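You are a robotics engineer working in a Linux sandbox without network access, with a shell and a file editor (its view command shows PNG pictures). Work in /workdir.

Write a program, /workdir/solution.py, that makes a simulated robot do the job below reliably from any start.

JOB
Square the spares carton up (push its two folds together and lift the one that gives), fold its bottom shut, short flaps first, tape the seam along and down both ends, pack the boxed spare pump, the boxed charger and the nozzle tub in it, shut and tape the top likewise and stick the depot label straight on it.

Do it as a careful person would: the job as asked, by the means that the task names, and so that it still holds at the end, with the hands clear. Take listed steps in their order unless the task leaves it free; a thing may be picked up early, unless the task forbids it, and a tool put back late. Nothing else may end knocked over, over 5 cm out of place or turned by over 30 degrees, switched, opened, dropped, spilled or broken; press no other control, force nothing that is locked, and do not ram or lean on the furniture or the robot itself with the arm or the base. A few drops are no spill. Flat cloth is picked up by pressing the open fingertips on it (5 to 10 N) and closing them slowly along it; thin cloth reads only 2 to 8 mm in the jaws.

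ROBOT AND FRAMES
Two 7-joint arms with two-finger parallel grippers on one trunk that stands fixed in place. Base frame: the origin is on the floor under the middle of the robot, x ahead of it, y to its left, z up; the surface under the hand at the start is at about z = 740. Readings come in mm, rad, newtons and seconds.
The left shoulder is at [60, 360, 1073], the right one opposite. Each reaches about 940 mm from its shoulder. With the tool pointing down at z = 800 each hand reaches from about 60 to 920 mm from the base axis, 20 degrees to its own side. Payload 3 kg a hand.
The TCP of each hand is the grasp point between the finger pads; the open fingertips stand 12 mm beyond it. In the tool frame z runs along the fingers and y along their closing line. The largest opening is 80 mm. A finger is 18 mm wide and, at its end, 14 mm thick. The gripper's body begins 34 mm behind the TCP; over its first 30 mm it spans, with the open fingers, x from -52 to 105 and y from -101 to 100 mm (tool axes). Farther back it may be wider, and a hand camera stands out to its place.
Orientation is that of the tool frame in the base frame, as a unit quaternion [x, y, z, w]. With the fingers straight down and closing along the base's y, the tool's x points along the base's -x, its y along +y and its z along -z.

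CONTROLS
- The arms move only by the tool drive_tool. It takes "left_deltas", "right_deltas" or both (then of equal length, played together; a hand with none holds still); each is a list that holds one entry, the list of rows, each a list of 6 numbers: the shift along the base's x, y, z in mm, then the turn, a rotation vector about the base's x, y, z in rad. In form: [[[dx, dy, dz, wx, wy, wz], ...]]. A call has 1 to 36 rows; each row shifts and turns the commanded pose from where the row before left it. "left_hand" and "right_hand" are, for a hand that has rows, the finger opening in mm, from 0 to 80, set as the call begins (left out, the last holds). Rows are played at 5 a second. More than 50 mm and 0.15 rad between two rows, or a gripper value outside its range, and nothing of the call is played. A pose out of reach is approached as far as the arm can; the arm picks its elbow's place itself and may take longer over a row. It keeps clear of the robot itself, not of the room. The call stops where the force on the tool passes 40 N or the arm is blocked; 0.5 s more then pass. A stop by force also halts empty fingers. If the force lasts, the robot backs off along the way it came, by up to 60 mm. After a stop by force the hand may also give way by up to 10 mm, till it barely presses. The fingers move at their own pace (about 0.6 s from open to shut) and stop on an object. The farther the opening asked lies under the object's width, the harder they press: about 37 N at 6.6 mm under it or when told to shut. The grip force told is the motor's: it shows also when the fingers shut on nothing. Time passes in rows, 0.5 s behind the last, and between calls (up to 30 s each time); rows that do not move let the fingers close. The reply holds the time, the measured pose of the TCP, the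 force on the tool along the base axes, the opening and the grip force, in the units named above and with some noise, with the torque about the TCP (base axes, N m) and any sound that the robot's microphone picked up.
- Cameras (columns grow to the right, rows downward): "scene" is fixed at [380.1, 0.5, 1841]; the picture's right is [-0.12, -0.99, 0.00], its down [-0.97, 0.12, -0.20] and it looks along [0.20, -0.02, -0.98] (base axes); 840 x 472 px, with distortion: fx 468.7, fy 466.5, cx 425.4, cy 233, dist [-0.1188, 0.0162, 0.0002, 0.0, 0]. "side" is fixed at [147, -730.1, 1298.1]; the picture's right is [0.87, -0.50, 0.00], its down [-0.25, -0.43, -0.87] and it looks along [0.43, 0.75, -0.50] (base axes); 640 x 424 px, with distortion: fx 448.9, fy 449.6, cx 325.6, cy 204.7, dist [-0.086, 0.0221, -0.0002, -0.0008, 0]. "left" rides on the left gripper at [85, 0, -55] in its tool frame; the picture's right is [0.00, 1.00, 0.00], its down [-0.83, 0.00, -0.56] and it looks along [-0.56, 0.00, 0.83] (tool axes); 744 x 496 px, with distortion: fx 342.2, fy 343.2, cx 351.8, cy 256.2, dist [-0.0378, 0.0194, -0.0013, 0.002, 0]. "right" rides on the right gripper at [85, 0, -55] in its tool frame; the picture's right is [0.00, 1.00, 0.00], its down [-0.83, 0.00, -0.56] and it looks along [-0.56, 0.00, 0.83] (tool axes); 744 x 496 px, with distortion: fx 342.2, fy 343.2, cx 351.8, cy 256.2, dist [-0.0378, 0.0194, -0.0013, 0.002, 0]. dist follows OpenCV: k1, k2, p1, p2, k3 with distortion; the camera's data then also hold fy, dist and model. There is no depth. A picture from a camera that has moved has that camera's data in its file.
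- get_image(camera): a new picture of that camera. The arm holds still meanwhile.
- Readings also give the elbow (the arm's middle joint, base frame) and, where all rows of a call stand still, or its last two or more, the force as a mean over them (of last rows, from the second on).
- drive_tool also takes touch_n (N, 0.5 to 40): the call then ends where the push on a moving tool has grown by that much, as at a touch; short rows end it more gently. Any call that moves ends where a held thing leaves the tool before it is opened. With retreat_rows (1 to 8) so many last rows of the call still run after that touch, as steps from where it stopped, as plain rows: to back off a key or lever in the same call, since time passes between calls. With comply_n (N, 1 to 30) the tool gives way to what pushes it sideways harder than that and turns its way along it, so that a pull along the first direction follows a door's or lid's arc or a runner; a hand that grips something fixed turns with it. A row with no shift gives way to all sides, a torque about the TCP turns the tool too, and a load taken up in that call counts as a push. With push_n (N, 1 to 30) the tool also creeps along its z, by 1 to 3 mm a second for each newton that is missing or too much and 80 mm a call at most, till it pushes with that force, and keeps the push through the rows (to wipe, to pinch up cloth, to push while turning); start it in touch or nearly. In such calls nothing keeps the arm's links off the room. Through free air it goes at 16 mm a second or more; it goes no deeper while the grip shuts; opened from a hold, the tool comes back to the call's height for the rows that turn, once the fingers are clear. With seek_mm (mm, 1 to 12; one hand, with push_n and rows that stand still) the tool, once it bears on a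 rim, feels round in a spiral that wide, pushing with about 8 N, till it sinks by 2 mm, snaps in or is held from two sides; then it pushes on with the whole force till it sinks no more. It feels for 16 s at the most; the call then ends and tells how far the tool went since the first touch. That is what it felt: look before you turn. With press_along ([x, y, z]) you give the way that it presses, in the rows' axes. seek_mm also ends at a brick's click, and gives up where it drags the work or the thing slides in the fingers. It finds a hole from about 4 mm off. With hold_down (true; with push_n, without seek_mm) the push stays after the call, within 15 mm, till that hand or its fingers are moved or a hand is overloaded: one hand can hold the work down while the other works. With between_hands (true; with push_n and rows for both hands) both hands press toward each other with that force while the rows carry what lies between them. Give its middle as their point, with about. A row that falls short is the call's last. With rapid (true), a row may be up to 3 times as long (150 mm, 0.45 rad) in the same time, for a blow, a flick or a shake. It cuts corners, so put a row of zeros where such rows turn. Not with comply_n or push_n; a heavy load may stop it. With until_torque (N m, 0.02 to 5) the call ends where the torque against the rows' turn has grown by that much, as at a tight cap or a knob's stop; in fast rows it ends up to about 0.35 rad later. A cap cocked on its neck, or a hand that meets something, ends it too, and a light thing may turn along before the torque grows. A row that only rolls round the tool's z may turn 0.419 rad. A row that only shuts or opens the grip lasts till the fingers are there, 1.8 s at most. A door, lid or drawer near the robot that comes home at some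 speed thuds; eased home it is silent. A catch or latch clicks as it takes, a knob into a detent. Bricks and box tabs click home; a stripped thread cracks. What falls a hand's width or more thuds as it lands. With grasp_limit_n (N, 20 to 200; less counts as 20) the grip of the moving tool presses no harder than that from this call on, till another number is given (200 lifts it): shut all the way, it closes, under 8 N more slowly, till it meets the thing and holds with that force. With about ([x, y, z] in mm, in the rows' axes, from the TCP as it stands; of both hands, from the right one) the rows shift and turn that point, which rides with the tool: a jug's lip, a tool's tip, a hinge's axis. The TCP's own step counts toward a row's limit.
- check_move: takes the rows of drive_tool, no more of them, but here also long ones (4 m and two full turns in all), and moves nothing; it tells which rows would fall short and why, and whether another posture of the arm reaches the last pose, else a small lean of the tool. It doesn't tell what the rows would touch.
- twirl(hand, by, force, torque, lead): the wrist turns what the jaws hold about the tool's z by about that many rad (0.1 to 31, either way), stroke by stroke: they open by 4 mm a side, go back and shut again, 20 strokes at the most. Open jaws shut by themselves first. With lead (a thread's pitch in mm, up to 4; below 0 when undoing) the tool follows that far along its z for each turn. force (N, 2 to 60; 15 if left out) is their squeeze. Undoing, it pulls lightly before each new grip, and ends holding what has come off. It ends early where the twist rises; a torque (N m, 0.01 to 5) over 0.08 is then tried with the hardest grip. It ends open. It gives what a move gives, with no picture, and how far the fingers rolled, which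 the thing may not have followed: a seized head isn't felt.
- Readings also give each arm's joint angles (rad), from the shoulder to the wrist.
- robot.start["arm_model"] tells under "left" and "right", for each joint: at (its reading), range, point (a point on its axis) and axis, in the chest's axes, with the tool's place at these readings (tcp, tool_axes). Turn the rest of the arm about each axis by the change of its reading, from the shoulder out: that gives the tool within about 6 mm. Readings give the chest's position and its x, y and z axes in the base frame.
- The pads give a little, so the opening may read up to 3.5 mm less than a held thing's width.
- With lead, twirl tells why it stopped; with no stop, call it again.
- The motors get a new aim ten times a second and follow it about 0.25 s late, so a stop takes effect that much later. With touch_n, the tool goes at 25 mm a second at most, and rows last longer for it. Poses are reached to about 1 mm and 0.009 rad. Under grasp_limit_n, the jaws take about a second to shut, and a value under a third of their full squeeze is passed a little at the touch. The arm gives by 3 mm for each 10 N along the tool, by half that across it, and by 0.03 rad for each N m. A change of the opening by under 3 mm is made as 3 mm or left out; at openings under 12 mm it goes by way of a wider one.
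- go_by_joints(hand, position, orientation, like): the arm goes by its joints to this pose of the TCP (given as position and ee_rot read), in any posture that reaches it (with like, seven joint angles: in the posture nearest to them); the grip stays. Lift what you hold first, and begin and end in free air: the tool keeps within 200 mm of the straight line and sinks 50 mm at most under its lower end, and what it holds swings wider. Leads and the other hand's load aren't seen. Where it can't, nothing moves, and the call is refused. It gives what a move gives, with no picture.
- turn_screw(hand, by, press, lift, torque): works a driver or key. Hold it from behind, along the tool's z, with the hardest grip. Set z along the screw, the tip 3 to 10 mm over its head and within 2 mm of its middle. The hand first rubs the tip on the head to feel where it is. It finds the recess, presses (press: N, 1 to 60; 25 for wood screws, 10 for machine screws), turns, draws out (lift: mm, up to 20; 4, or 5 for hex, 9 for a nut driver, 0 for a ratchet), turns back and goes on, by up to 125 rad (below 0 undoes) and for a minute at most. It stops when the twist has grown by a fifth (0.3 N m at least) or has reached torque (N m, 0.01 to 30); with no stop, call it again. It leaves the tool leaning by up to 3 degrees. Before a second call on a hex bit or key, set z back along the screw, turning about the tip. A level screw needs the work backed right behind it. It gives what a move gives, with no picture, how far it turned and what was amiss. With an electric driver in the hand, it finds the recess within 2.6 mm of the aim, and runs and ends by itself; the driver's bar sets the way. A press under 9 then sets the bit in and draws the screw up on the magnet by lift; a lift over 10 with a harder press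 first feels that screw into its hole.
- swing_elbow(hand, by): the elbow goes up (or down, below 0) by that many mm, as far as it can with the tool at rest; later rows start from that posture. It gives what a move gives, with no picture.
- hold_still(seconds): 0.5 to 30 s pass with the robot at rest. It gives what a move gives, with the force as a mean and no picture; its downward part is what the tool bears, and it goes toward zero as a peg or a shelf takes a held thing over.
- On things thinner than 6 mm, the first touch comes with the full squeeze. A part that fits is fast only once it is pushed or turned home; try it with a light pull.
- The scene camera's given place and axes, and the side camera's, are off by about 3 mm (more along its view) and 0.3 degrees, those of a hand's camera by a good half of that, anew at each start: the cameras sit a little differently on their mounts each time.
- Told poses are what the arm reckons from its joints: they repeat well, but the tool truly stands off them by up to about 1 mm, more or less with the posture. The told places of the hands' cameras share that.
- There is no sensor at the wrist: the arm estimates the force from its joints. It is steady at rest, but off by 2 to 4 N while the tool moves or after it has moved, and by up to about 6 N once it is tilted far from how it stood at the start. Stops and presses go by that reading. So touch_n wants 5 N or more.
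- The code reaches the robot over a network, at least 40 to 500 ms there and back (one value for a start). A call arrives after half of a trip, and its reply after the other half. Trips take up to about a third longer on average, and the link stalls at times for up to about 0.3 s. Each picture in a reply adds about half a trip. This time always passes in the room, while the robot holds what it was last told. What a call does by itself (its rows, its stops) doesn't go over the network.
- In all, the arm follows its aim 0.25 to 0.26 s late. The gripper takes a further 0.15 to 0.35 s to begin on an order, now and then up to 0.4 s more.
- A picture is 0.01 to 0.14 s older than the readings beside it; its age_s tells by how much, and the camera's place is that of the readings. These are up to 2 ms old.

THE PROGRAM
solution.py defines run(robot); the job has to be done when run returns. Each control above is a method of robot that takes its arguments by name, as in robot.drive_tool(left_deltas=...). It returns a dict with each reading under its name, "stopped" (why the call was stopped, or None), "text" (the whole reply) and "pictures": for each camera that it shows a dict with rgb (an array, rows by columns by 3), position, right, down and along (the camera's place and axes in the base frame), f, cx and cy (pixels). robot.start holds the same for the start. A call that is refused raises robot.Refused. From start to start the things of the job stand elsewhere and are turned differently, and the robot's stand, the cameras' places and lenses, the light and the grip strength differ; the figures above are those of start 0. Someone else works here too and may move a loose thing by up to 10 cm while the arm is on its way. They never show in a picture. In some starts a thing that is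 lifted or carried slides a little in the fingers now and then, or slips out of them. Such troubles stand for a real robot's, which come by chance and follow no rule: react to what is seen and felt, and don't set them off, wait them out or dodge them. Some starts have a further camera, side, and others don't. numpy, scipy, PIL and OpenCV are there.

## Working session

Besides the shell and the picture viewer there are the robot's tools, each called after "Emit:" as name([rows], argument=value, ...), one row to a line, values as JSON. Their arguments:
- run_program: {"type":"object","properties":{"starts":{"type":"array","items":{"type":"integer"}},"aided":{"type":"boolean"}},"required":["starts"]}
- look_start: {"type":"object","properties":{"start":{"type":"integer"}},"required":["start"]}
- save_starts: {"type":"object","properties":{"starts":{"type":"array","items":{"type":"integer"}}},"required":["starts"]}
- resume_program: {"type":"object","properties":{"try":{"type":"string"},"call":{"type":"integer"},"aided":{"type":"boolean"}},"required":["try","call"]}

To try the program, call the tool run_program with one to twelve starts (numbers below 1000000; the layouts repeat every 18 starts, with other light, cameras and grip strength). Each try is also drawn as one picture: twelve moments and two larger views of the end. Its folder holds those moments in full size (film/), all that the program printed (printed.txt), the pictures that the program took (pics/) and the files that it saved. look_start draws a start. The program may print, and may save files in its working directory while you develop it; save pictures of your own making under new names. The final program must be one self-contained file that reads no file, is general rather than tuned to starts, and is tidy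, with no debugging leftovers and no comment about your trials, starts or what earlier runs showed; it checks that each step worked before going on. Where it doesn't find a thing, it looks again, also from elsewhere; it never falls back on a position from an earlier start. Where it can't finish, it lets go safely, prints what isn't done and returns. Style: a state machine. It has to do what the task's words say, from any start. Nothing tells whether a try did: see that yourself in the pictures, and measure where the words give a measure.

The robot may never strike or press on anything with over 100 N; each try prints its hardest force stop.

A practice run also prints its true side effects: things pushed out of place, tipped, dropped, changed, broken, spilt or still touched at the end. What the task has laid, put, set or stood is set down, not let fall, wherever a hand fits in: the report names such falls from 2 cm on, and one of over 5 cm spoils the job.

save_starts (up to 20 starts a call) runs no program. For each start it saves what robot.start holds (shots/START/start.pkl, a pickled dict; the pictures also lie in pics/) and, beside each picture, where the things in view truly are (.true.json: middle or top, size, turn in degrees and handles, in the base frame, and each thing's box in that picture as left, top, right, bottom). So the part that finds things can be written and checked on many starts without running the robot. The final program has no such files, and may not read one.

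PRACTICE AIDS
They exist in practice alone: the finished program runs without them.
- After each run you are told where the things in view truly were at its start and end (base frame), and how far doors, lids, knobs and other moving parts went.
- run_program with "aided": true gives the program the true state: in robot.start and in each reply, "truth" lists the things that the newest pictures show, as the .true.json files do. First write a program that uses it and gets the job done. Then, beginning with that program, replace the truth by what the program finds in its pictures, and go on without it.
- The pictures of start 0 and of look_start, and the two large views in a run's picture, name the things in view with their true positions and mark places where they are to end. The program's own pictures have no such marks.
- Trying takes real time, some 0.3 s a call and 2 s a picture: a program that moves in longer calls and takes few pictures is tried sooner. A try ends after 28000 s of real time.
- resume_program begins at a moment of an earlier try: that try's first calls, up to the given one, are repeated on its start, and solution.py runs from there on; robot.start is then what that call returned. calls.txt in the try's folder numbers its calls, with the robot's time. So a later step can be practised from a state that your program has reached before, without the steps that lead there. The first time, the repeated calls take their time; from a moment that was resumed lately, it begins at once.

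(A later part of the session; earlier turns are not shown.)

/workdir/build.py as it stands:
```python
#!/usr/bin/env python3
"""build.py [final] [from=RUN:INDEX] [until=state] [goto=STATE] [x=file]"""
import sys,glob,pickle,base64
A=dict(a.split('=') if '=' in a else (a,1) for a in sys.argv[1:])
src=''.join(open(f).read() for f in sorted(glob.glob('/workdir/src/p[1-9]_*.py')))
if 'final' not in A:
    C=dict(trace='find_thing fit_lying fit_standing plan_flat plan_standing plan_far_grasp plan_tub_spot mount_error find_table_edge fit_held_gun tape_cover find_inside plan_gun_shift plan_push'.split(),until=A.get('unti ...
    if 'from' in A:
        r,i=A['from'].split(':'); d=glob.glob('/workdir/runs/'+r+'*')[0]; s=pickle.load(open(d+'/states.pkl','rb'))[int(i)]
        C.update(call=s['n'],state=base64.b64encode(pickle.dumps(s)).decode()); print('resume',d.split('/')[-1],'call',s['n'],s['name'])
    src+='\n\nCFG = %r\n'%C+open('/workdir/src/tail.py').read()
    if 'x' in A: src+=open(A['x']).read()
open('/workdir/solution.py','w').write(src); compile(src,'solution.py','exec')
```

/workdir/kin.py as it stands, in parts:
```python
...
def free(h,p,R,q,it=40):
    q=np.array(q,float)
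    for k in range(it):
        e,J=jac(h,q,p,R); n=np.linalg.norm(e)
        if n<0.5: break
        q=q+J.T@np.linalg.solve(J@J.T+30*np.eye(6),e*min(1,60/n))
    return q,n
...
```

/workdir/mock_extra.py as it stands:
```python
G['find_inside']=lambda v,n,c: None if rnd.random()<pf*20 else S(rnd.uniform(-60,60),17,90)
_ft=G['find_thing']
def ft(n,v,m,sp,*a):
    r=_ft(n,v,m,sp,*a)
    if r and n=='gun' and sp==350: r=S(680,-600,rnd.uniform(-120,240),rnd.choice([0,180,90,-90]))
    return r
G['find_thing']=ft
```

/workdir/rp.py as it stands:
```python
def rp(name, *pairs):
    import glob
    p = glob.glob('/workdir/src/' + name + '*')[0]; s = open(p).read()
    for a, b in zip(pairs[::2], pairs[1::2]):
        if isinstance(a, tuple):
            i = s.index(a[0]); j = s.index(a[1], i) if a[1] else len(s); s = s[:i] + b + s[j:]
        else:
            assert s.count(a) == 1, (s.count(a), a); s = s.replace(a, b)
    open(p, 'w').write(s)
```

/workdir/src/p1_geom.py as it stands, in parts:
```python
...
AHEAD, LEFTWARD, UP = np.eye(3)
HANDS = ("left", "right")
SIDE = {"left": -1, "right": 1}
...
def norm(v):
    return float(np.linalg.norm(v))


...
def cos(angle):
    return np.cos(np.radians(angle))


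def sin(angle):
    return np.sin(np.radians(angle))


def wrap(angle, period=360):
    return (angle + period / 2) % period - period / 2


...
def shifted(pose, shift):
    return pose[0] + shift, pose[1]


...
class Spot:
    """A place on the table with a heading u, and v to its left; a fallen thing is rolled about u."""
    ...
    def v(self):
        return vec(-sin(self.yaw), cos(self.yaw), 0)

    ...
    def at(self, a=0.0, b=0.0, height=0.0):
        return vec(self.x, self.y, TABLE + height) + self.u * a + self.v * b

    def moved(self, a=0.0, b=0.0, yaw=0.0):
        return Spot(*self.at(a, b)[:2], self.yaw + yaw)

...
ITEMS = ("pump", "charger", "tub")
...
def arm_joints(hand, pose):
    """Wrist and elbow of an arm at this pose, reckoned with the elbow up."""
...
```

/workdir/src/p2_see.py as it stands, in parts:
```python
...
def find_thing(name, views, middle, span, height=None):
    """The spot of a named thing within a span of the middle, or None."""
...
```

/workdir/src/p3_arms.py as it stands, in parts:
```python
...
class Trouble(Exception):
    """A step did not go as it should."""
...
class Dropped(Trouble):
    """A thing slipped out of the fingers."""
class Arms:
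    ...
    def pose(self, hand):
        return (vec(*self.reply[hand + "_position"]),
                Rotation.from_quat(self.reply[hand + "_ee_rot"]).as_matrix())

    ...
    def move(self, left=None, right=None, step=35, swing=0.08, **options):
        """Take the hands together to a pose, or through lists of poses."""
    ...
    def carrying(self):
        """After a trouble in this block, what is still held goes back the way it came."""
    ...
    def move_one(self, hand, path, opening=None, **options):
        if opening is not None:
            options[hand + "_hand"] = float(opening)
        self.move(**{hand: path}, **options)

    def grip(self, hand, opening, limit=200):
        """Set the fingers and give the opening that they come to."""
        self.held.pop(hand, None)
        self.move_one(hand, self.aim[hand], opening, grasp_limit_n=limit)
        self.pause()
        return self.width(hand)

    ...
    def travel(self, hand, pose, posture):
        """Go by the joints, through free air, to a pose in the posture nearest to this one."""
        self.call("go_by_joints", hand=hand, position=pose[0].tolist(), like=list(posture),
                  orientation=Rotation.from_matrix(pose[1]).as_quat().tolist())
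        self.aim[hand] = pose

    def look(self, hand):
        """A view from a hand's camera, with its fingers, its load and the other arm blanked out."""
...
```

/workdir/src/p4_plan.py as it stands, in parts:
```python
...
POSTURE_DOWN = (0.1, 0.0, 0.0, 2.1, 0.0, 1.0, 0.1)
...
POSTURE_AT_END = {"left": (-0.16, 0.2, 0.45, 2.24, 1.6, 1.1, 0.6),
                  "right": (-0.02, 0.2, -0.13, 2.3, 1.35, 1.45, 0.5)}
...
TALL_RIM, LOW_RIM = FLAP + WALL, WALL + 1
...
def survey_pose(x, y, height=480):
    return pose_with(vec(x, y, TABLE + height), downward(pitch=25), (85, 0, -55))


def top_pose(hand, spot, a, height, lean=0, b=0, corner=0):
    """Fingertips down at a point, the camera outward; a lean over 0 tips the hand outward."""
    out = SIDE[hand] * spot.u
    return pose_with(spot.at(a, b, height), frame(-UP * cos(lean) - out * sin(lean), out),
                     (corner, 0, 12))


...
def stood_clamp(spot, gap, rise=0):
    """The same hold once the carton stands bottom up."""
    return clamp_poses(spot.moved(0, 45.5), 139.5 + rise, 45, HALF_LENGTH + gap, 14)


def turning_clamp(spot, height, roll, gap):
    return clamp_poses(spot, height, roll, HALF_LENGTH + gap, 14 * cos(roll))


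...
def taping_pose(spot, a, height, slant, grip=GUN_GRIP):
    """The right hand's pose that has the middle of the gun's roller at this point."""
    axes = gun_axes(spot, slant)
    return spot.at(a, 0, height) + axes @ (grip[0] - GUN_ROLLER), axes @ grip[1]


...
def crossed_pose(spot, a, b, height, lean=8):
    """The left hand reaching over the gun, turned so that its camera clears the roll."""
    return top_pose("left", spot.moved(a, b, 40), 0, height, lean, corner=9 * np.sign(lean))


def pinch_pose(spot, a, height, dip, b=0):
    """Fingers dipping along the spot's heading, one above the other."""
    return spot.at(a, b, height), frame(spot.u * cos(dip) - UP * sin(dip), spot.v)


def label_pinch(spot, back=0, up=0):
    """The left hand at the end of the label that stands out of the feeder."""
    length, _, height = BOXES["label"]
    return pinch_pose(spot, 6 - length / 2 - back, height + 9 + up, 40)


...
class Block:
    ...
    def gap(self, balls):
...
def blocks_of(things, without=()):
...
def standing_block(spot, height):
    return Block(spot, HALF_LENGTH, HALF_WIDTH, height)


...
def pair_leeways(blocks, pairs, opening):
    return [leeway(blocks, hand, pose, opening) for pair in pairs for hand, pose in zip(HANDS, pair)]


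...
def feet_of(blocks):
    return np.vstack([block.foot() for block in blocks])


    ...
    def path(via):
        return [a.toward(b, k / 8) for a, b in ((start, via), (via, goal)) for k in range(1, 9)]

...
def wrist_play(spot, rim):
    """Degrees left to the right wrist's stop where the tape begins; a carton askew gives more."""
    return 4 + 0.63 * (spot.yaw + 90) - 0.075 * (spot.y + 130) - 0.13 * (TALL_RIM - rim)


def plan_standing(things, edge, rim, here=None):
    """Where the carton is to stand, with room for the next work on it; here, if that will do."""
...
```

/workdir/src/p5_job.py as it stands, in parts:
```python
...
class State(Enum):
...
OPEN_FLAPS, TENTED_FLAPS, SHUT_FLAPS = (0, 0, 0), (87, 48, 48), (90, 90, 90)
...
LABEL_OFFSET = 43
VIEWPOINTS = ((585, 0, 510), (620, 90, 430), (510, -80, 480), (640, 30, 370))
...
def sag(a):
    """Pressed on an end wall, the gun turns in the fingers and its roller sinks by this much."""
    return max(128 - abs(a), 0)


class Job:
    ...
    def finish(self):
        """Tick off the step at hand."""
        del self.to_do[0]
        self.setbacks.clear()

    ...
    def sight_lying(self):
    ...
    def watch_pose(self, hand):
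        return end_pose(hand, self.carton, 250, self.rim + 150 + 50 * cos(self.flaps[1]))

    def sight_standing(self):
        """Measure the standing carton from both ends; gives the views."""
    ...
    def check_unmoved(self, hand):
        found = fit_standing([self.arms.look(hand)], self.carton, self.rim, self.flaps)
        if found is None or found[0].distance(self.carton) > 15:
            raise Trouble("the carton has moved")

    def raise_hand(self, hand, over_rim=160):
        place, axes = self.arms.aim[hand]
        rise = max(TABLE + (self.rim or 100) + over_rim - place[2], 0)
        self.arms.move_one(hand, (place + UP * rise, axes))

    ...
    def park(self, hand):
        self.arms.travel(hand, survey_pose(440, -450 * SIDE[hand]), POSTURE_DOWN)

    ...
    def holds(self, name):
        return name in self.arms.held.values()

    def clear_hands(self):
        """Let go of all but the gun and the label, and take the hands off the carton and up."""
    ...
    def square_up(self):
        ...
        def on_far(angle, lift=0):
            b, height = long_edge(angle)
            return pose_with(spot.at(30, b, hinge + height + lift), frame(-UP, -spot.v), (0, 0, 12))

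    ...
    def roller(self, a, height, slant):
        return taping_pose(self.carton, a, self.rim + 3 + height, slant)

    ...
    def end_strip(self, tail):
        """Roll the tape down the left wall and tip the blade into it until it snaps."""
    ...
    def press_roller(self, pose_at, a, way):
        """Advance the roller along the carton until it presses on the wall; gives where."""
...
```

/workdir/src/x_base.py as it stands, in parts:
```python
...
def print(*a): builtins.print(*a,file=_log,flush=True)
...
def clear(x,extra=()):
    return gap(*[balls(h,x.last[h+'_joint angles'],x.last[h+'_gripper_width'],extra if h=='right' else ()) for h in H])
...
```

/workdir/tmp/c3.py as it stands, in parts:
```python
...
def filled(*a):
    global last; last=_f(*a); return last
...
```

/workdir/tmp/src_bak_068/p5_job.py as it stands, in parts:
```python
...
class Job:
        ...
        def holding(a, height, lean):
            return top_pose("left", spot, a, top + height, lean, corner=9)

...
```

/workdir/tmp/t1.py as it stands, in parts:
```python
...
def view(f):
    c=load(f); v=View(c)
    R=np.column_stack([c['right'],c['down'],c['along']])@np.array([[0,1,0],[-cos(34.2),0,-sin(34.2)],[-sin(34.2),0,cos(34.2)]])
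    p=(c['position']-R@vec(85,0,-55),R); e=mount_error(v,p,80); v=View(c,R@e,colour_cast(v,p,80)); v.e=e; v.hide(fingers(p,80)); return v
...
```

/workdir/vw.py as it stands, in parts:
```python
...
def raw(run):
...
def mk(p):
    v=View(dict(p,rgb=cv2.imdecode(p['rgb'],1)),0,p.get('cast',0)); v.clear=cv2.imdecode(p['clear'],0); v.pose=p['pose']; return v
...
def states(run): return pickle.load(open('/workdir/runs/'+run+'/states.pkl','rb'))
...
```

```bash
cd /workdir && cat > tmp/e2.py <<'E'
from rp import rp
rp('p1','''def arm_balls(hand''','''def forearm_distance(poses):
    left, right = (np.linspace(*arm_joints(hand, pose), 9) for hand, pose in zip(HANDS, poses))
    return np.linalg.norm(left[:, None] - right, axis=2).min()


def arm_balls(hand''','"gun": 22}','"gun": 22, "label": 0}')
rp('p3','GRIP_WIDTHS[name] / 2 or','GRIP_WIDTHS[name] / 2 - 1 or',
'''POSTURE_OVER_GUN =''','''POSTURE_DABBING = (-0.9, 0.36, 0.9, 2.0, 0.1, 1.2, -1.7)
POSTURE_OVER_GUN =''')
rp('p4','''            gaps += [3 * wrist_play(spot, rim) - 18, -45 - spot.yaw]
''','''            gaps += [3 * wrist_play(spot, rim) - 18, forearm_distance(pairs[-1]) - 125]
''')
rp('p5',
# fold: ease the far flap home
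'''        arms.move(right=[on_far(angle) for angle in range(54, 91, 9)], step=7)
''','''        arms.move(right=[on_far(angle) for angle in (54, 63, 72, 80, 83, 86, 88, 90)], step=7)
''',
'''            arms.move(left=holding[4], step=12)
''','''            arms.move(left=[shifted(holding[4], UP * up) for up in (24, 17, 12, 8, 4, 0)], step=12)
''',
('        crossing = [crossed_pose(spot, a, b, top','    def begin_strip'),
'''        with arms.carrying():
            arms.move(left=self.crossing()[1:5], step=25)
        try:
            arms.move(left=self.crossing()[5], step=5)
            self.end_strip(tail)
        finally:
            with suppress(Trouble):
                arms.move(right=self.roller(-195, -tail, 125), step=10)
            self.uncross()
        return State.RETURN_GUN

    def crossing(self):
        """The left hand's way over the gun, to hold the flaps down behind it."""
        return [crossed_pose(self.carton, a, b, self.rim + height, lean) for a, b, height, lean in (
            (-520, 0, 253, 8), (-400, 45, 253, 8), (-150, 60, 243, 8), (0, 20, 163, 8),
            (0, 0, 23, -8), (0, 0, -8, -8))]

    def uncross(self):
        if self.arms.distance("left", self.crossing()[0]) > 50:
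            self.arms.move(left=self.crossing()[4::-1], step=25)

''',
('''        self.flaps = SHUT_FLAPS
        arms.move(right=[roller(-128''','    def press_roller'),
'''
        def roll(*path, **options):
            try:
                arms.move(right=list(path), **options)
            except Stopped:
                if "snap" not in arms.heard:
                    self.uncross()
                    arms.move(right=path[-1], **options)

        self.flaps, arms.heard = SHUT_FLAPS, ""
        roll(roller(-128, 8, 115), roller(-142, 8, 115), roller(-144, -16, 118), step=5)
        wall = self.press_roller(lambda a: roller(a, -16, 118), -144, 1)
        roll(roller(wall, sag(wall) - tail - 2, 118), step=3)
        for slant in range(136, 149, 4):
            if "snap" not in arms.heard:
                roll(roller(wall - 2, sag(wall) - tail - 2, slant), swing=0.05)

''',
# looking with the free hands only
'''        return [self.arms.look(hand) for hand in HANDS]
''','''        return [self.arms.look(hand) for hand in self.arms.free()]
''',
'''            for hand, y in zip(HANDS, (130, -370)):
                self.arms.travel(hand, survey_pose(x, y + dy, height), POSTURE_DOWN)
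''','''            for hand in self.arms.free():
                self.arms.travel(hand, survey_pose(x, y - 250 * SIDE[hand], height), POSTURE_DOWN)
''','for x, dy, height in VIEWPOINTS','for x, y, height in VIEWPOINTS',
'VIEWPOINTS = ((585, 0, 510), (620, 90, 430), (510, -80, 480), (640, 30, 370))',
'VIEWPOINTS = ((585, -120, 510), (620, -30, 430), (510, -200, 480), (640, -90, 370))',
'''            for hand in HANDS:
                self.arms.travel(hand, self.watch_pose(hand), POSTURE_AT_END[hand])
            self.arms.move(**self.arms.aim, left_hand=80, right_hand=80)
''','''            for hand in self.arms.free():
                self.arms.travel(hand, self.watch_pose(hand), POSTURE_AT_END[hand])
            self.arms.open_free()
''',
('''        self.clear_hands()
        if self.arms.held:''','        if self.rim is None:'),
'''        self.clear_hands()
        if self.holds("gun"):
            return State.RETURN_GUN
        self.park_free()
        self.arms.open_free()
''',
'''        self.sight_standing()
        return State.REPACK if self.taken in ITEMS else State.PLACE
''','''        self.sight_standing()
        if self.holds("label"):
            return State.STICK_LABEL
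        if self.taken == "label":
            return State.PRESS_LABEL
        return State.REPACK if self.taken in ITEMS else State.PLACE
''',
'''        for hand in HANDS:
            with suppress(Trouble):
                self.park(hand)
        print(''','''        with suppress(Trouble):
            self.park_free()
        print(''',
'''    # ---- after a trouble
''','''    def park_free(self):
        """Park the empty hands; one that finds no way goes after the other."""
        for hand in self.arms.free():
            with suppress(Stopped):
                self.park(hand)
        for hand in self.arms.free():
            self.park(hand)

    # ---- after a trouble
''',
'''                    self.raise_hand(hand)

    def recover''','''                    self.raise_hand(hand)
                    if norm(arms.pose("left")[0] - arms.pose("right")[0]) < 400:
                        arms.move_one(hand, shifted(arms.aim[hand], LEFTWARD * -120 * SIDE[hand]))

    def recover''',
'''        arms.move_one(hand, [shifted(grasp.pose, UP * 50), grasp.pose], step=15)
        arms.take(hand, name, limit=20)
''','''        arms.move_one(hand, shifted(grasp.pose, UP * 30), step=15)
        arms.move_one(hand, grasp.pose, step=5, touch_n=12)
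        arms.take(hand, name, limit=20)
''',
'''    CHECK_LABEL = auto()
''','''    PRESS_LABEL = auto()
''',
'''        arms.move(left=label_pinch(spot, 15, 190), step=15)
''','''        arms.move(left=label_pinch(spot, 15, 190), step=15)
        arms.held["left"] = "label"
''',
('    def stick_label(self):','def run(robot)'),
'''    def dabbing(self, a, height):
        return top_pose("right", self.carton, a, self.rim + 3 + height, 25, LABEL_OFFSET, corner=9)

    def stick_label(self):
        """Lay the label on the far flap, free end first, and hold it down while letting go."""
        arms, spot, top = self.arms, self.carton, self.rim + 3

        def laying(a, height, dip):
            return pinch_pose(spot, a, top + height, dip, LABEL_OFFSET)

        self.check_unmoved("right")
        arms.move(left=[laying(-7, 170, 40), laying(-7, 110, 40)], step=25)
        if not label_hangs(arms.look("right"), spot.moved(-7, LABEL_OFFSET), top + 110):
            arms.held.clear()
            raise Dropped("the label does not hang from the fingers")
        arms.travel("right", self.dabbing(220, 200), POSTURE_DABBING)
        self.taken = "label"
        arms.move(left=[laying(63 - 111 * cos(slope), 111 * sin(slope), 40) for slope in (51, 40, 30)]
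                  + [laying(-41, 35, 45), laying(-44, 28, 48)], step=5, swing=0.04)
        arms.move(right=[self.dabbing(120, 120), self.dabbing(42, 20)], right_hand=30)
        arms.move(right=self.dabbing(42, -5), step=4)
        arms.grip("left", 10)
        arms.move(left=[laying(-54, 29, 50), laying(-80, 35, 52)], step=4)
        arms.move(left=laying(-250, 150, 52))
        return State.PRESS_LABEL

    def press_label(self):
        """Dab the label down from end to end and see that it sits straight."""
        arms, dabbing = self.arms, self.dabbing
        if arms.distance("right", dabbing(42, 0)) > 50:
            arms.travel("right", dabbing(120, 150), POSTURE_DABBING)
        arms.move(right=[dabbing(a, height) for a in (42, 20, 0, -25, -48)
                         for height in (10, -5, -5, 10)], right_hand=30, step=6)
        arms.move(right=dabbing(120, 150))
        label = find_thing("label", self.sight_standing(), self.carton, 40, self.rim + 3)
        if label is None or abs(wrap(label.yaw - self.carton.yaw, 180)) > 8:
            raise Trouble("the label is not seen straight on the carton")
        self.finish()
        return State.DONE


''')
rp('p3','''    def distance(self, hand, pose):''','''    def free(self):
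        return [hand for hand in HANDS if hand not in self.held]

    def distance(self, hand, pose):''',
'''    def take(self, hand, name''','''    def open_free(self):
        self.move(**{hand: self.aim[hand] for hand in self.free()},
                  **{hand + "_hand": 80 for hand in self.free()})

    def take(self, hand, name''')
rp('p2','''def find_inside(''','''def label_hangs(view, spot, height):
    """Whether the white label slopes down along the spot's heading from this height."""
    sheet = [spot.at(r * cos(50), b, height - r * sin(50)) for r in (40, 95) for b in (-25, 25)]
    return filled([view], [view.grey & (view.log[:, :, 1] > 4.6)], [np.array(sheet)]) > 0.45


def find_inside(''')
E
python3 tmp/e2.py; echo "G['label_hangs']=lambda *a: rnd.random()>pf*20" >> mock_extra.py; tail -3 mock_extra.py
sed -i 's/plan_gun_shift plan_push/plan_gun_shift plan_push label_hangs/' build.py
cat > tmp/c4.py <<'E'
from vw import *
import vw
_f=vw.filled
def f(*a):
    r=_f(*a); print('%.2f'%r,end=' '); return r
vw.filled=f
for run in sorted(glob.glob('runs/070*')):
    R=raw(run[5:]); S=[s for s in states(run[5:]) if s['name']=='stick_label']
    if not S: continue
    c=Spot(*S[0]['job']['carton'][1:]); n=S[0]['n']
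    before=max(k for k in R if k<n and R[k]['hand']=='right'); after=min(k for k in R if k>n)
    print([label_hangs(mk(R[k]),c.moved(-7,43),105+110) for k in (before,after)])
E
python3 tmp/c4.py
cat > tmp/k3.py <<'E'
from vw import *
seen=set()
for d in sorted(glob.glob('runs/06[4-9]*')+glob.glob('runs/07*'))[::-1]:
    k=int(d.split('start')[1])%18
    try: S=states(d[5:])
    except: continue
    s=[s for s in S if s['name']=='stand_up']
    if k in seen or not s: continue
    seen.add(k); j=s[0]['job']; th={n:Spot(*v[1:]) for n,v in j['things'].items()}
    import vw; _c=crowding; rec={}
    t=time.time(); g=plan_standing(th,j['edge'],TALL_RIM)
    bl=blocks_of(th); pairs=[h for gap in (-7,18) for h in (stood_clamp(g,gap),turning_clamp(g,111,-180,gap))]
    old=[s for s in S if s['name']=='fold']
    print(k,'%.0f %.0f %.0f'%(g.x,g.y,g.yaw),'old',old and np.round(old[0]['job']['carton'][1:4]),'lee %.0f'%min(pair_leeways(bl,pairs,60)),'fore %.0f'%forearm_distance((crossed_pose(g,0,0,178,-8),taping_pose(g,-140,170,118))),'%.0f'%forearm_distance((crossed_pose(g,0,0,178,-8),taping_pose(g,-140,128,118))),'play %.0f'%wrist_play(g,TALL_RIM),'feet %.0f'%standing_block(g,200).gap(feet_of(bl)))
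E
python3 tmp/k3.py
```

```text
    return r
G['find_thing']=ft
G['label_hangs']=lambda *a: rnd.random()>pf*20
2 543 -170 -80 old [ 543. -167.  -80.] lee 33 fore 128 143 play 13 feet 139
1 525 -185 -68 old [ 525. -182.  -68.] lee 14 fore 176 189 play 22 feet 40
0 525 -125 -68 old [ 527. -124.  -68.] lee 19 fore 180 195 play 17 feet 90
15 580 -185 -80 old [ 580. -184.  -80.] lee 4 fore 102 121 play 14 feet 100
13 528 -215 -90 old [ 529. -214.  -90.] lee 15 fore 87 103 play 10 feet 121
10 543 -200 -80 old [ 544. -201.  -79.] lee 17 fore 118 135 play 16 feet 139
17 560 -185 -68 old [ 562. -184.  -68.] lee 15 fore 156 173 play 22 feet 98
16 543 -155 -80 old [ 544. -158.  -80.] lee 31 fore 132 147 play 12 feet 143
14 523 -230 -90 old [ 523. -227.  -90.] lee 16 fore 85 98 play 12 feet 91
12 560 -170 -68 old [ 561. -169.  -68.] lee 23 fore 161 177 play 21 feet 67
9 538 -200 -68 old [ 540. -204.  -68.] lee 17 fore 165 181 play 23 feet 114
11 560 -215 -68 old [ 559. -213.  -69.] lee 9 fore 146 165 play 24 feet 123
8 560 -185 -68 old [ 562. -184.  -68.] lee 15 fore 156 173 play 22 feet 95
7 558 -200 -68 old [ 558. -199.  -68.] lee 12 fore 153 170 play 23 feet 89
6 523 -230 -68 old [ 525. -231.  -68.] lee 13 fore 166 182 play 25 feet 98Traceback (most recent call last):
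  File "/workdir/tmp/e2.py", line 8, in <module>
    rp('p3','GRIP_WIDTHS[name] / 2 or','GRIP_WIDTHS[name] / 2 - 1 or',
    ~~^^^^^^^^^^^^^^^^^^^^^^^^^^^^^^^^^^^^^^^^^^^^^^^^^^^^^^^^^^^^^^^^
    '''POSTURE_OVER_GUN =''','''POSTURE_DABBING = (-0.9, 0.36, 0.9, 2.0, 0.1, 1.2, -1.7)
    ^^^^^^^^^^^^^^^^^^^^^^^^^^^^^^^^^^^^^^^^^^^^^^^^^^^^^^^^^^^^^^^^^^^^^^^^^^^^^^^^^^^^
    POSTURE_OVER_GUN =''')
    ^^^^^^^^^^^^^^^^^^^^^^
  File "/workdir/rp.py", line 8, in rp
    assert s.count(a) == 1, (s.count(a), a); s = s.replace(a, b)
           ^^^^^^^^^^^^^^^
AssertionError: (0, 'POSTURE_OVER_GUN =')
Traceback (most recent call last):
  File "/workdir/tmp/c4.py", line 12, in <module>
    print([label_hangs(mk(R[k]),c.moved(-7,43),105+110) for k in (before,after)])
           ^^^^^^^^^^^
NameError: name 'label_hangs' is not defined. Did you mean: 'label_pinch'?
```

```bash
cd /workdir && grep -c forearm_distance src/p1_geom.py src/p4_plan.py; grep -c "def uncross" src/p5_job.py; python3 - <<'E'
s=open('/workdir/tmp/e2.py').read()
i=s.index("rp('p1'"); j=s.index("rp('p3','GRIP_WIDTHS")
s=s[:i]+s[j:]
s=s.replace("'GRIP_WIDTHS[name] / 2 - 1 or',\n'''POSTURE_OVER_GUN","'GRIP_WIDTHS[name] / 2 - 1 or')\nrp('p4','''POSTURE_OVER_GUN")
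open('/workdir/tmp/e2.py','w').write(s)
E
python3 tmp/e2.py && python3 tmp/c4.py && python3 tmp/k3.py
```

```text
src/p1_geom.py:1
src/p4_plan.py:0
0
0.00 0.99 [np.False_, np.True_]
0.00 0.99 [np.False_, np.True_]
0.00 0.99 [np.False_, np.True_]
0.00 0.98 [np.False_, np.True_]
0.00 0.98 [np.False_, np.True_]
2 543 -170 -80 old [ 543. -167.  -80.] lee 33 fore 128 143 play 13 feet 139
1 525 -185 -68 old [ 525. -182.  -68.] lee 14 fore 176 189 play 22 feet 40
0 525 -125 -68 old [ 527. -124.  -68.] lee 19 fore 180 195 play 17 feet 90
15 595 -170 -68 old [ 580. -184.  -80.] lee 7 fore 138 157 play 21 feet 61
13 573 -140 -80 old [ 529. -214.  -90.] lee 20 fore 123 140 play 11 feet 58
10 558 -170 -68 old [ 544. -201.  -79.] lee 14 fore 162 178 play 21 feet 103
17 560 -185 -68 old [ 562. -184.  -68.] lee 15 fore 156 173 play 22 feet 98
16 543 -155 -80 old [ 544. -158.  -80.] lee 31 fore 132 147 play 12 feet 143
14 508 -260 -68 old [ 523. -227.  -90.] lee 10 fore 166 181 play 28 feet 118
12 560 -170 -68 old [ 561. -169.  -68.] lee 23 fore 161 177 play 21 feet 67
9 538 -200 -68 old [ 540. -204.  -68.] lee 17 fore 165 181 play 23 feet 114
11 560 -215 -68 old [ 559. -213.  -69.] lee 9 fore 146 165 play 24 feet 123
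8 560 -185 -68 old [ 562. -184.  -68.] lee 15 fore 156 173 play 22 feet 95
7 558 -200 -68 old [ 558. -199.  -68.] lee 12 fore 153 170 play 23 feet 89
6 523 -230 -68 old [ 525. -231.  -68.] lee 13 fore 166 182 play 25 feet 98
```

```bash
cd /workdir && python3 - <<'E'
from rp import rp
rp('p5','''    def square_up(self):
        self.sight_lying()
        if self.shear < 8:
''','''    def square_up(self):
        arranged = self.carton
        self.sight_lying()
        if self.carton.distance(arranged) > 25:
            raise Trouble("the carton has moved")
        if self.shear < 8:
''')
E
./build.py && python3 mock.py 4
```

```text
['297:0', '428:8', '369:2', '596:11']
```

Emit:
run_program(starts=[57,58,59,60,61,62,64,67,68,69], aided=true)

```text
start 57: the program ran to its end; ended at 1031 s after 393 calls; force stops 0; side effects: none; picture: runs/071_start57/film.png
truly, at the start (base frame, mm): spares carton middle [579.0, -118.0, 742.0], turned -64.0 degrees; boxed spare pump middle [487.0, 130.0, 763.0], turned -142.0 degrees; spares carton inside top [539.0, -138.0, 828.0], turned -64.0 degrees; boxed charger middle [709.0, 242.0, 759.0], turned -141.0 degrees; nozzle tub middle [833.0, -87.0, 759.0], turned -158.0 degrees; depot label middle [745.0, 87.0, 815.0], turned -75.0 degrees; label feeder middle [770.0, 94.0, 777.0], turned -75.0 degrees; spares carton back bottom flap middle [570.0, -312.0, 752.0], turned to 0.0 degrees (shut 90.0, open 0.0); spares carton back wall middle [655.0, -271.0, 752.0], turned to 178.0 degrees (shut 90.0, open 0.0); spares carton front bottom flap middle [495.0, -160.0, 742.0], turned to 0.0 degrees (shut 90.0, open 0.0); spares carton left top flap middle [644.0, -47.0, 749.0], turned to 0.0 degrees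 (shut 90.0, open 0.0); spares carton right bottom flap middle [590.0, -342.0, 745.0], turned to -0.0 degrees (shut 90.0, open 0.0); spares carton right wall middle [670.0, -302.0, 745.0], turned to 2.0 degrees (shut 90.0, open 0.0); spares carton left bottom flap middle [483.0, -127.0, 749.0], turned to 0.0 degrees (shut 90.0, open 0.0); spares carton left wall middle [563.0, -87.0, 749.0], turned to 2.0 degrees (shut 90.0, open 0.0); spares carton back top flap middle [739.0, -229.0, 752.0], turned to 0.0 degrees (shut 90.0, open 0.0)
truly, at the end (base frame, mm): spares carton middle [638.0, -138.0, 792.0], turned -68.0 degrees; boxed spare pump middle [609.0, -249.0, 770.0], turned -160.0 degrees; spares carton inside top [557.0, -170.0, 748.0], turned -68.0 degrees; boxed charger middle [518.0, -101.0, 766.0], turned -133.0 degrees; nozzle tub middle [574.0, -165.0, 762.0], turned 104.0 degrees; depot label middle [595.0, -154.0, 845.0], turned -158.0 degrees; spares carton right top flap middle [586.0, -244.0, 839.0], turned to 90.0 degrees (shut 90.0, open 0.0); spares carton left top flap middle [528.0, -98.0, 839.0], turned to 90.0 degrees (shut 90.0, open 0.0); spares carton right wall middle [602.0, -284.0, 792.0], turned to 89.6 degrees (shut 90.0, open 0.0); spares carton left wall middle [512.0, -58.0, 792.0], turned to 89.6 degrees (shut 90.0, open 0.0); red tape gun middle [699.0, -511.0, 769.0], turned 33.0 degrees; spares carton back top flap middle [517.0, -187.0, 843.0], turned to 90.2 degrees (shut 90.0, open 0.0); spares carton front top flap middle [598.0, -154.0, 843.0], turned to 90.2 degrees (shut 90.0, open 0.0); spares carton right bottom flap middle [586.0, -244.0, 745.0], turned to 89.7 degrees (shut 90.0, open 0.0); spares carton left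 bottom flap middle [528.0, -98.0, 745.0], turned to 89.7 degrees (shut 90.0, open 0.0); spares carton back wall middle [477.0, -203.0, 792.0], turned to 90.4 degrees (shut 90.0, open 0.0)
truly, parts that move: spares carton back bottom flap turns from 90 (shut) to 0 (open) degrees: 0 at the start, -2 to 90.3 on the way, 90 at the end; spares carton back wall turns from 90 (shut) to 0 (open) degrees: 178 at the start, 50.4 to 178 on the way, 90.4 at the end; spares carton front bottom flap turns from 90 (shut) to 0 (open) degrees: 0 at the start, 0 to 90.3 on the way, 90 at the end; spares carton left top flap turns from 90 (shut) to 0 (open) degrees: 0 at the start, 0 to 100.7 on the way, 90 at the end; spares carton right bottom flap turns from 90 (shut) to 0 (open) degrees: -0 at the start, -0 to 99.6 on the way, 89.7 at the end; spares carton right wall turns from 90 (shut) to 0 (open) degrees: 2 at the start, 2 to 129.6 on the way, 89.6 at the end; spares carton left bottom flap turns from 90 (shut) to 0 (open) degrees: 0 at the start, 0 to 100.2 on the way, 89.7 at the end; spares carton left wall turns from 90 (shut) to 0 (open) degrees: 2 at the start, 2 to 129.6 on the way, 89.6 at the end
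Trouble in PRESS_LABEL: the label is not seen straight on the carton

start 58: the program ran to its end; ended at 809 s after 404 calls; force stops 0; side effects: none; picture: runs/071_start58/film.png
truly, at the start (base frame, mm): boxed spare pump middle [473.0, 117.0, 763.0], turned 123.0 degrees; spares carton inside top [464.0, -147.0, 828.0], turned -64.0 degrees; boxed charger middle [464.0, 274.0, 759.0], turned -158.0 degrees; nozzle tub middle [723.0, -50.0, 759.0], turned -28.0 degrees; depot label middle [653.0, 165.0, 815.0], turned -109.0 degrees; spares carton back wall middle [580.0, -279.0, 752.0], turned to 178.0 degrees (shut 90.0, open 0.0); spares carton back bottom flap middle [496.0, -321.0, 752.0], turned to 0.0 degrees (shut 90.0, open 0.0); spares carton right wall middle [596.0, -310.0, 745.0], turned to 2.0 degrees (shut 90.0, open 0.0); spares carton right bottom flap middle [515.0, -350.0, 745.0], turned to -0.0 degrees (shut 90.0, open 0.0); label feeder middle [678.0, 157.0, 777.0], turned -109.0 degrees; spares carton back top flap middle [664.0, -237.0, 752.0], turned to 0.0 degrees (shut 90.0, open 0.0); spares carton right top flap middle [676.0, -270.0, 745.0], turned to -0.0 degrees (shut 90.0, open 0.0); spares carton front bottom flap middle [420.0, -169.0, 742.0], turned to 0.0 degrees (shut 90.0, open 0.0); spares carton left wall middle [489.0, -95.0, 749.0], turned to 2.0 degrees (shut 90.0, open 0.0); spares carton left bottom flap middle [408.0, -135.0, 749.0], turned to 0.0 degrees (shut 90.0, open 0.0); spares carton front top flap middle [588.0, -85.0, 742.0], turned to 0.0 degrees (shut 90.0, open 0.0)
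truly, at the end (base frame, mm): spares carton middle [563.0, -246.0, 792.0], turned -81.0 degrees; boxed spare pump middle [506.0, -347.0, 770.0], turned -175.0 degrees; spares carton inside top [478.0, -260.0, 748.0], turned -81.0 degrees; boxed charger middle [475.0, -167.0, 766.0], turned -167.0 degrees; nozzle tub middle [491.0, -258.0, 762.0], turned 160.0 degrees; depot label middle [653.0, 165.0, 815.0], turned -109.0 degrees; spares carton right top flap middle [497.0, -381.0, 882.0], turned to -0.0 degrees (shut 90.0, open 0.0); spares carton back top flap middle [393.0, -275.0, 886.0], turned to 1.2 degrees (shut 90.0, open 0.0); spares carton front top flap middle [563.0, -246.0, 886.0], turned to 0.9 degrees (shut 90.0, open 0.0); spares carton right wall middle [497.0, -381.0, 792.0], turned to 89.5 degrees (shut 90.0, open 0.0); spares carton back wall middle [392.0, -276.0, 792.0], turned to 90.5 degrees (shut 90.0, open 0.0); spares carton left top flap middle [458.0, -141.0, 882.0], turned to 0.0 degrees (shut 90.0, open 0.0); spares carton right bottom flap middle [490.0, -339.0, 745.0], turned to 89.7 degrees (shut 90.0, open 0.0); spares carton back bottom flap middle [435.0, -269.0, 742.0], turned to 90.0 degrees (shut 90.0, open 0.0); spares carton front bottom flap middle [521.0, -253.0, 742.0], turned to 90.0 degrees (shut 90.0, open 0.0); red tape gun middle [678.0, -581.0, 769.0], turned -9.0 degrees
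truly, parts that move: spares carton back wall turns from 90 (shut) to 0 (open) degrees: 178 at the start, 50.1 to 178 on the way, 90.5 at the end; spares carton back bottom flap turns from 90 (shut) to 0 (open) degrees: 0 at the start, -2.3 to 90.3 on the way, 90 at the end; spares carton right wall turns from 90 (shut) to 0 (open) degrees: 2 at the start, 2 to 129.9 on the way, 89.5 at the end; spares carton right bottom flap turns from 90 (shut) to 0 (open) degrees: -0 at the start, -0 to 100.8 on the way, 89.7 at the end; spares carton back top flap turns from 90 (shut) to 0 (open) degrees: 0 at the start, 0 to 3.8 on the way, 1.2 at the end; spares carton right top flap turns from 90 (shut) to 0 (open) degrees: -0 at the start, -0 to -0 on the way, -0 at the end; spares carton front bottom flap turns from 90 (shut) to 0 (open) degrees: 0 at the start, 0 to 90.3 on the way, 90 at the end; spares carton left wall turns from 90 (shut) to 0 (open) degrees: 2 at the start, 2 to 129.9 on the way, 89.5 at the end
Trouble in PACK: the tub is not seen in the carton
Trouble in FETCH_TUB: the carton stands in the way
Trouble in PACK: the carton stands in the way
Trouble in PACK: the carton stands in the way
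Trouble in PACK: the carton stands in the way
Not done: pack the tub, fold the top, tape the top, stick the label on

start 59: the program ran to its end; ended at 989 s after 421 calls; force stops 0; side effects: none; picture: runs/071_start59/film.png
truly, at the start (base frame, mm): spares carton middle [588.0, -165.0, 742.0], turned -84.0 degrees; boxed spare pump middle [594.0, 57.0, 763.0], turned 169.0 degrees; spares carton inside top [544.0, -170.0, 828.0], turned -84.0 degrees; boxed charger middle [563.0, 164.0, 759.0], turned -2.0 degrees; nozzle tub middle [813.0, -372.0, 759.0], turned -23.0 degrees; depot label middle [784.0, 44.0, 815.0], turned -68.0 degrees; spares carton back wall middle [606.0, -334.0, 752.0], turned to 178.0 degrees (shut 90.0, open 0.0); spares carton right wall middle [610.0, -369.0, 745.0], turned to 2.0 degrees (shut 90.0, open 0.0); spares carton back bottom flap middle [513.0, -344.0, 752.0], turned to 0.0 degrees (shut 90.0, open 0.0); spares carton right bottom flap middle [520.0, -378.0, 745.0], turned to -0.0 degrees (shut 90.0, open 0.0); spares carton back top flap middle [699.0, -324.0, 752.0], turned to 0.0 degrees (shut 90.0, open 0.0); spares carton right top flap middle [699.0, -359.0, 745.0], turned to -0.0 degrees (shut 90.0, open 0.0); spares carton front bottom flap middle [495.0, -175.0, 742.0], turned to 0.0 degrees (shut 90.0, open 0.0); spares carton left wall middle [584.0, -130.0, 749.0], turned to 2.0 degrees (shut 90.0, open 0.0); spares carton front top flap middle [681.0, -155.0, 742.0], turned to 0.0 degrees (shut 90.0, open 0.0); spares carton left bottom flap middle [495.0, -140.0, 749.0], turned to 0.0 degrees (shut 90.0, open 0.0)
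truly, at the end (base frame, mm): spares carton middle [623.0, -199.0, 792.0], turned -68.0 degrees; boxed spare pump middle [590.0, -303.0, 770.0], turned -168.0 degrees; spares carton inside top [543.0, -231.0, 748.0], turned -68.0 degrees; boxed charger middle [523.0, -142.0, 766.0], turned 27.0 degrees; nozzle tub middle [561.0, -224.0, 762.0], turned -121.0 degrees; depot label middle [582.0, -215.0, 845.0], turned -158.0 degrees; spares carton left top flap middle [514.0, -158.0, 839.0], turned to 89.9 degrees (shut 90.0, open 0.0); spares carton right top flap middle [572.0, -304.0, 839.0], turned to 89.9 degrees (shut 90.0, open 0.0); spares carton left wall middle [497.0, -118.0, 792.0], turned to 89.8 degrees (shut 90.0, open 0.0); spares carton right wall middle [588.0, -345.0, 792.0], turned to 89.8 degrees (shut 90.0, open 0.0); red tape gun middle [672.0, -615.0, 769.0], turned 29.0 degrees; spares carton front top flap middle [583.0, -215.0, 843.0], turned to 90.2 degrees (shut 90.0, open 0.0); spares carton back top flap middle [503.0, -248.0, 843.0], turned to 90.2 degrees (shut 90.0, open 0.0); spares carton left bottom flap middle [514.0, -158.0, 745.0], turned to 89.7 degrees (shut 90.0, open 0.0); spares carton right bottom flap middle [572.0, -304.0, 745.0], turned to 89.7 degrees (shut 90.0, open 0.0); spares carton back wall middle [462.0, -264.0, 792.0], turned to 90.2 degrees (shut 90.0, open 0.0)
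truly, parts that move: spares carton back wall turns from 90 (shut) to 0 (open) degrees: 178 at the start, 49.7 to 178 on the way, 90.2 at the end; spares carton right wall turns from 90 (shut) to 0 (open) degrees: 2 at the start, 2 to 130.3 on the way, 89.8 at the end; spares carton back bottom flap turns from 90 (shut) to 0 (open) degrees: 0 at the start, -2.2 to 90.3 on the way, 90 at the end; spares carton right bottom flap turns from 90 (shut) to 0 (open) degrees: -0 at the start, -0 to 100.4 on the way, 89.7 at the end; spares carton back top flap turns from 90 (shut) to 0 (open) degrees: 0 at the start, -0.1 to 90.3 on the way, 90.2 at the end; spares carton right top flap turns from 90 (shut) to 0 (open) degrees: -0 at the start, -0 to 100.2 on the way, 89.9 at the end; spares carton front bottom flap turns from 90 (shut) to 0 (open) degrees: 0 at the start, 0 to 90.3 on the way, 90 at the end; spares carton left wall turns from 90 (shut) to 0 (open) degrees: 2 at the start, 2 to 130.3 on the way, 89.8 at the end
Trouble in TAKE_GUN: the gun slipped out of the right hand
Trouble in CHECK_TAPE: no strip runs along the seam and down both ends yet

start 60: the program ran to its end; ended at 644 s after 294 calls; force stops 0; side effects: none; picture: runs/071_start60/film.png
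truly, at the start (base frame, mm): spares carton middle [682.0, -116.0, 742.0], turned -116.0 degrees; boxed spare pump middle [475.0, 37.0, 763.0], turned -11.0 degrees; spares carton inside top [641.0, -97.0, 828.0], turned -116.0 degrees; boxed charger middle [476.0, 232.0, 759.0], turned 160.0 degrees; nozzle tub middle [774.0, -387.0, 759.0], turned -60.0 degrees; depot label middle [626.0, 118.0, 815.0], turned -77.0 degrees; spares carton back bottom flap middle [523.0, -229.0, 752.0], turned to 0.0 degrees (shut 90.0, open 0.0); spares carton right bottom flap middle [512.0, -262.0, 745.0], turned to -0.0 degrees (shut 90.0, open 0.0); spares carton back wall middle [608.0, -269.0, 752.0], turned to 178.0 degrees (shut 90.0, open 0.0); label feeder middle [651.0, 124.0, 777.0], turned -77.0 degrees; spares carton front bottom flap middle [597.0, -75.0, 742.0], turned to 0.0 degrees (shut 90.0, open 0.0); spares carton back top flap middle [693.0, -310.0, 752.0], turned to 0.0 degrees (shut 90.0, open 0.0); spares carton left bottom flap middle [616.0, -45.0, 749.0], turned to 0.0 degrees (shut 90.0, open 0.0); spares carton left wall middle [697.0, -84.0, 749.0], turned to 2.0 degrees (shut 90.0, open 0.0); spares carton front top flap middle [766.0, -157.0, 742.0], turned to 0.0 degrees (shut 90.0, open 0.0); spares carton left top flap middle [778.0, -123.0, 749.0], turned to 0.0 degrees (shut 90.0, open 0.0)
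truly, at the end (base frame, mm): spares carton middle [447.0, -264.0, 876.0], turned -68.0 degrees; boxed spare pump middle [449.0, 172.0, 763.0], turned 3.0 degrees; spares carton inside top [527.0, -231.0, 921.0], turned -68.0 degrees; boxed charger middle [477.0, 234.0, 759.0], turned 162.0 degrees; nozzle tub middle [774.0, -387.0, 759.0], turned -60.0 degrees; depot label middle [626.0, 118.0, 815.0], turned -77.0 degrees; spares carton right bottom flap middle [557.0, -304.0, 925.0], turned to 87.3 degrees (shut 90.0, open 0.0); spares carton front bottom flap middle [477.0, -251.0, 954.0], turned to 50.7 degrees (shut 90.0, open 0.0); spares carton right wall middle [573.0, -343.0, 876.0], turned to 89.9 degrees (shut 90.0, open 0.0); spares carton back bottom flap middle [576.0, -210.0, 955.0], turned to 50.5 degrees (shut 90.0, open 0.0); spares carton left bottom flap middle [497.0, -158.0, 925.0], turned to 87.3 degrees (shut 90.0, open 0.0); spares carton right top flap middle [573.0, -343.0, 787.0], turned to 0.6 degrees (shut 90.0, open 0.0); spares carton back wall middle [607.0, -198.0, 876.0], turned to 90.1 degrees (shut 90.0, open 0.0); spares carton front top flap middle [448.0, -263.0, 783.0], turned to 2.1 degrees (shut 90.0, open 0.0); spares carton left wall middle [481.0, -118.0, 876.0], turned to 89.9 degrees (shut 90.0, open 0.0); spares carton back top flap middle [607.0, -198.0, 783.0], turned to 0.5 degrees (shut 90.0, open 0.0)
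truly, parts that move: spares carton back bottom flap turns from 90 (shut) to 0 (open) degrees: 0 at the start, -2.5 to 90.3 on the way, 50.5 at the end; spares carton right bottom flap turns from 90 (shut) to 0 (open) degrees: -0 at the start, -0 to 100.6 on the way, 87.3 at the end; spares carton back wall turns from 90 (shut) to 0 (open) degrees: 178 at the start, 49.6 to 178 on the way, 90.1 at the end; spares carton front bottom flap turns from 90 (shut) to 0 (open) degrees: 0 at the start, 0 to 90.3 on the way, 50.7 at the end; spares carton back top flap turns from 90 (shut) to 0 (open) degrees: 0 at the start, -0.3 to 4.5 on the way, 0.5 at the end; spares carton left bottom flap turns from 90 (shut) to 0 (open) degrees: 0 at the start, 0 to 99.3 on the way, 87.3 at the end; spares carton left wall turns from 90 (shut) to 0 (open) degrees: 2 at the start, 2 to 130.4 on the way, 89.9 at the end; spares carton front top flap turns from 90 (shut) to 0 (open) degrees: 0 at the start, -3.3 to 2.1 on the way, 2.1 at the end
Trouble in TAPE: the roller does not meet the carton
Trouble in CHECK_TAPE: no strip runs along the seam and down both ends yet
Trouble in TAPE: the carton has moved
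Trouble in CHECK_TAPE: no strip runs along the seam and down both ends yet
Trouble in TAPE: the carton has moved
Trouble in CHECK_TAPE: no strip runs along the seam and down both ends yet
Trouble in TAPE: the carton has moved
Not done: tape the bottom, turn the carton over, pack the pump, pack the charger, pack the tub, fold the top, tape the top, stick the label on

start 61: the program ran to its end; ended at 1068 s after 465 calls; force stops 0; side effects: none; picture: runs/071_start61/film.png
truly, at the start (base frame, mm): spares carton middle [585.0, -116.0, 742.0], turned -102.0 degrees; boxed spare pump middle [533.0, 88.0, 763.0], turned 69.0 degrees; spares carton inside top [542.0, -106.0, 828.0], turned -102.0 degrees; boxed charger middle [553.0, 234.0, 759.0], turned 150.0 degrees; nozzle tub middle [822.0, -265.0, 759.0], turned 65.0 degrees; depot label middle [712.0, 200.0, 815.0], turned -108.0 degrees; spares carton back wall middle [549.0, -282.0, 752.0], turned to 178.0 degrees (shut 90.0, open 0.0); spares carton right wall middle [542.0, -316.0, 745.0], turned to 2.0 degrees (shut 90.0, open 0.0); spares carton back bottom flap middle [458.0, -262.0, 752.0], turned to 0.0 degrees (shut 90.0, open 0.0); spares carton back top flap middle [641.0, -302.0, 752.0], turned to 0.0 degrees (shut 90.0, open 0.0); spares carton right bottom flap middle [454.0, -297.0, 745.0], turned to -0.0 degrees (shut 90.0, open 0.0); spares carton right top flap middle [630.0, -335.0, 745.0], turned to -0.0 degrees (shut 90.0, open 0.0); label feeder middle [736.0, 192.0, 777.0], turned -108.0 degrees; spares carton front bottom flap middle [493.0, -96.0, 742.0], turned to 0.0 degrees (shut 90.0, open 0.0); spares carton left wall middle [593.0, -81.0, 749.0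], turned to 2.0 degrees (shut 90.0, open 0.0); spares carton front top flap middle [677.0, -135.0, 742.0], turned to 0.0 degrees (shut 90.0, open 0.0)
truly, at the end (base frame, mm): spares carton middle [638.0, -151.0, 792.0], turned -68.0 degrees; boxed spare pump middle [607.0, -262.0, 770.0], turned 19.0 degrees; spares carton inside top [558.0, -184.0, 748.0], turned -68.0 degrees; boxed charger middle [536.0, -93.0, 766.0], turned -154.0 degrees; nozzle tub middle [573.0, -178.0, 762.0], turned 107.0 degrees; depot label middle [601.0, -172.0, 845.0], turned -158.0 degrees; spares carton left top flap middle [528.0, -111.0, 839.0], turned to 89.9 degrees (shut 90.0, open 0.0); spares carton right top flap middle [587.0, -257.0, 839.0], turned to 89.9 degrees (shut 90.0, open 0.0); spares carton left wall middle [512.0, -71.0, 792.0], turned to 89.8 degrees (shut 90.0, open 0.0); spares carton right wall middle [603.0, -297.0, 792.0], turned to 89.8 degrees (shut 90.0, open 0.0); red tape gun middle [664.0, -548.0, 769.0], turned 17.0 degrees; spares carton front top flap middle [598.0, -168.0, 843.0], turned to 90.2 degrees (shut 90.0, open 0.0); spares carton back top flap middle [517.0, -201.0, 843.0], turned to 90.1 degrees (shut 90.0, open 0.0); spares carton left bottom flap middle [528.0, -111.0, 745.0], turned to 89.7 degrees (shut 90.0, open 0.0); spares carton right bottom flap middle [587.0, -257.0, 745.0], turned to 89.7 degrees (shut 90.0, open 0.0); spares carton back wall middle [477.0, -217.0, 792.0], turned to 90.2 degrees (shut 90.0, open 0.0)
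truly, parts that move: spares carton back wall turns from 90 (shut) to 0 (open) degrees: 178 at the start, 49.9 to 178 on the way, 90.2 at the end; spares carton right wall turns from 90 (shut) to 0 (open) degrees: 2 at the start, 2 to 130.1 on the way, 89.8 at the end; spares carton back bottom flap turns from 90 (shut) to 0 (open) degrees: 0 at the start, -2.3 to 90.3 on the way, 90 at the end; spares carton back top flap turns from 90 (shut) to 0 (open) degrees: 0 at the start, -0.2 to 90.3 on the way, 90.1 at the end; spares carton right bottom flap turns from 90 (shut) to 0 (open) degrees: -0 at the start, -0 to 99.7 on the way, 89.7 at the end; spares carton right top flap turns from 90 (shut) to 0 (open) degrees: -0 at the start, -0 to 100.6 on the way, 89.9 at the end; spares carton front bottom flap turns from 90 (shut) to 0 (open) degrees: 0 at the start, 0 to 90.3 on the way, 90 at the end; spares carton left wall turns from 90 (shut) to 0 (open) degrees: 2 at the start, 2 to 130.1 on the way, 89.8 at the end
Trouble in PACK: the carton stands in the way
Trouble in PACK: there is no room to push the tub free
Trouble in FETCH_TUB: stopped in row 8 (right hand): the arm was blocked (forearm on something outside); the commanded pose is now the measured one

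start 62: the program ran to its end; ended at 979 s after 368 calls; force stops 0; side effects: none; picture: runs/071_start62/film.png
truly, at the start (base frame, mm): spares carton middle [576.0, -133.0, 742.0], turned -76.0 degrees; boxed spare pump middle [502.0, 95.0, 763.0], turned 134.0 degrees; spares carton inside top [533.0, -144.0, 828.0], turned -76.0 degrees; boxed charger middle [686.0, 117.0, 759.0], turned 119.0 degrees; nozzle tub middle [784.0, -77.0, 759.0], turned -27.0 degrees; depot label middle [828.0, 88.0, 815.0], turned -90.0 degrees; spares carton front bottom flap middle [485.0, -157.0, 742.0], turned to 0.0 degrees (shut 90.0, open 0.0); spares carton left bottom flap middle [480.0, -122.0, 749.0], turned to 0.0 degrees (shut 90.0, open 0.0); spares carton back bottom flap middle [527.0, -321.0, 752.0], turned to 0.0 degrees (shut 90.0, open 0.0); spares carton left wall middle [567.0, -99.0, 749.0], turned to 2.0 degrees (shut 90.0, open 0.0); spares carton back wall middle [618.0, -298.0, 752.0], turned to 178.0 degrees (shut 90.0, open 0.0); spares carton right bottom flap middle [540.0, -354.0, 745.0], turned to -0.0 degrees (shut 90.0, open 0.0); spares carton right wall middle [627.0, -332.0, 745.0], turned to 2.0 degrees (shut 90.0, open 0.0); spares carton left top flap middle [654.0, -77.0, 749.0], turned to 0.0 degrees (shut 90.0, open 0.0); spares carton front top flap middle [667.0, -110.0, 742.0], turned to 0.0 degrees (shut 90.0, open 0.0); spares carton back top flap middle [709.0, -275.0, 752.0], turned to 0.0 degrees (shut 90.0, open 0.0)
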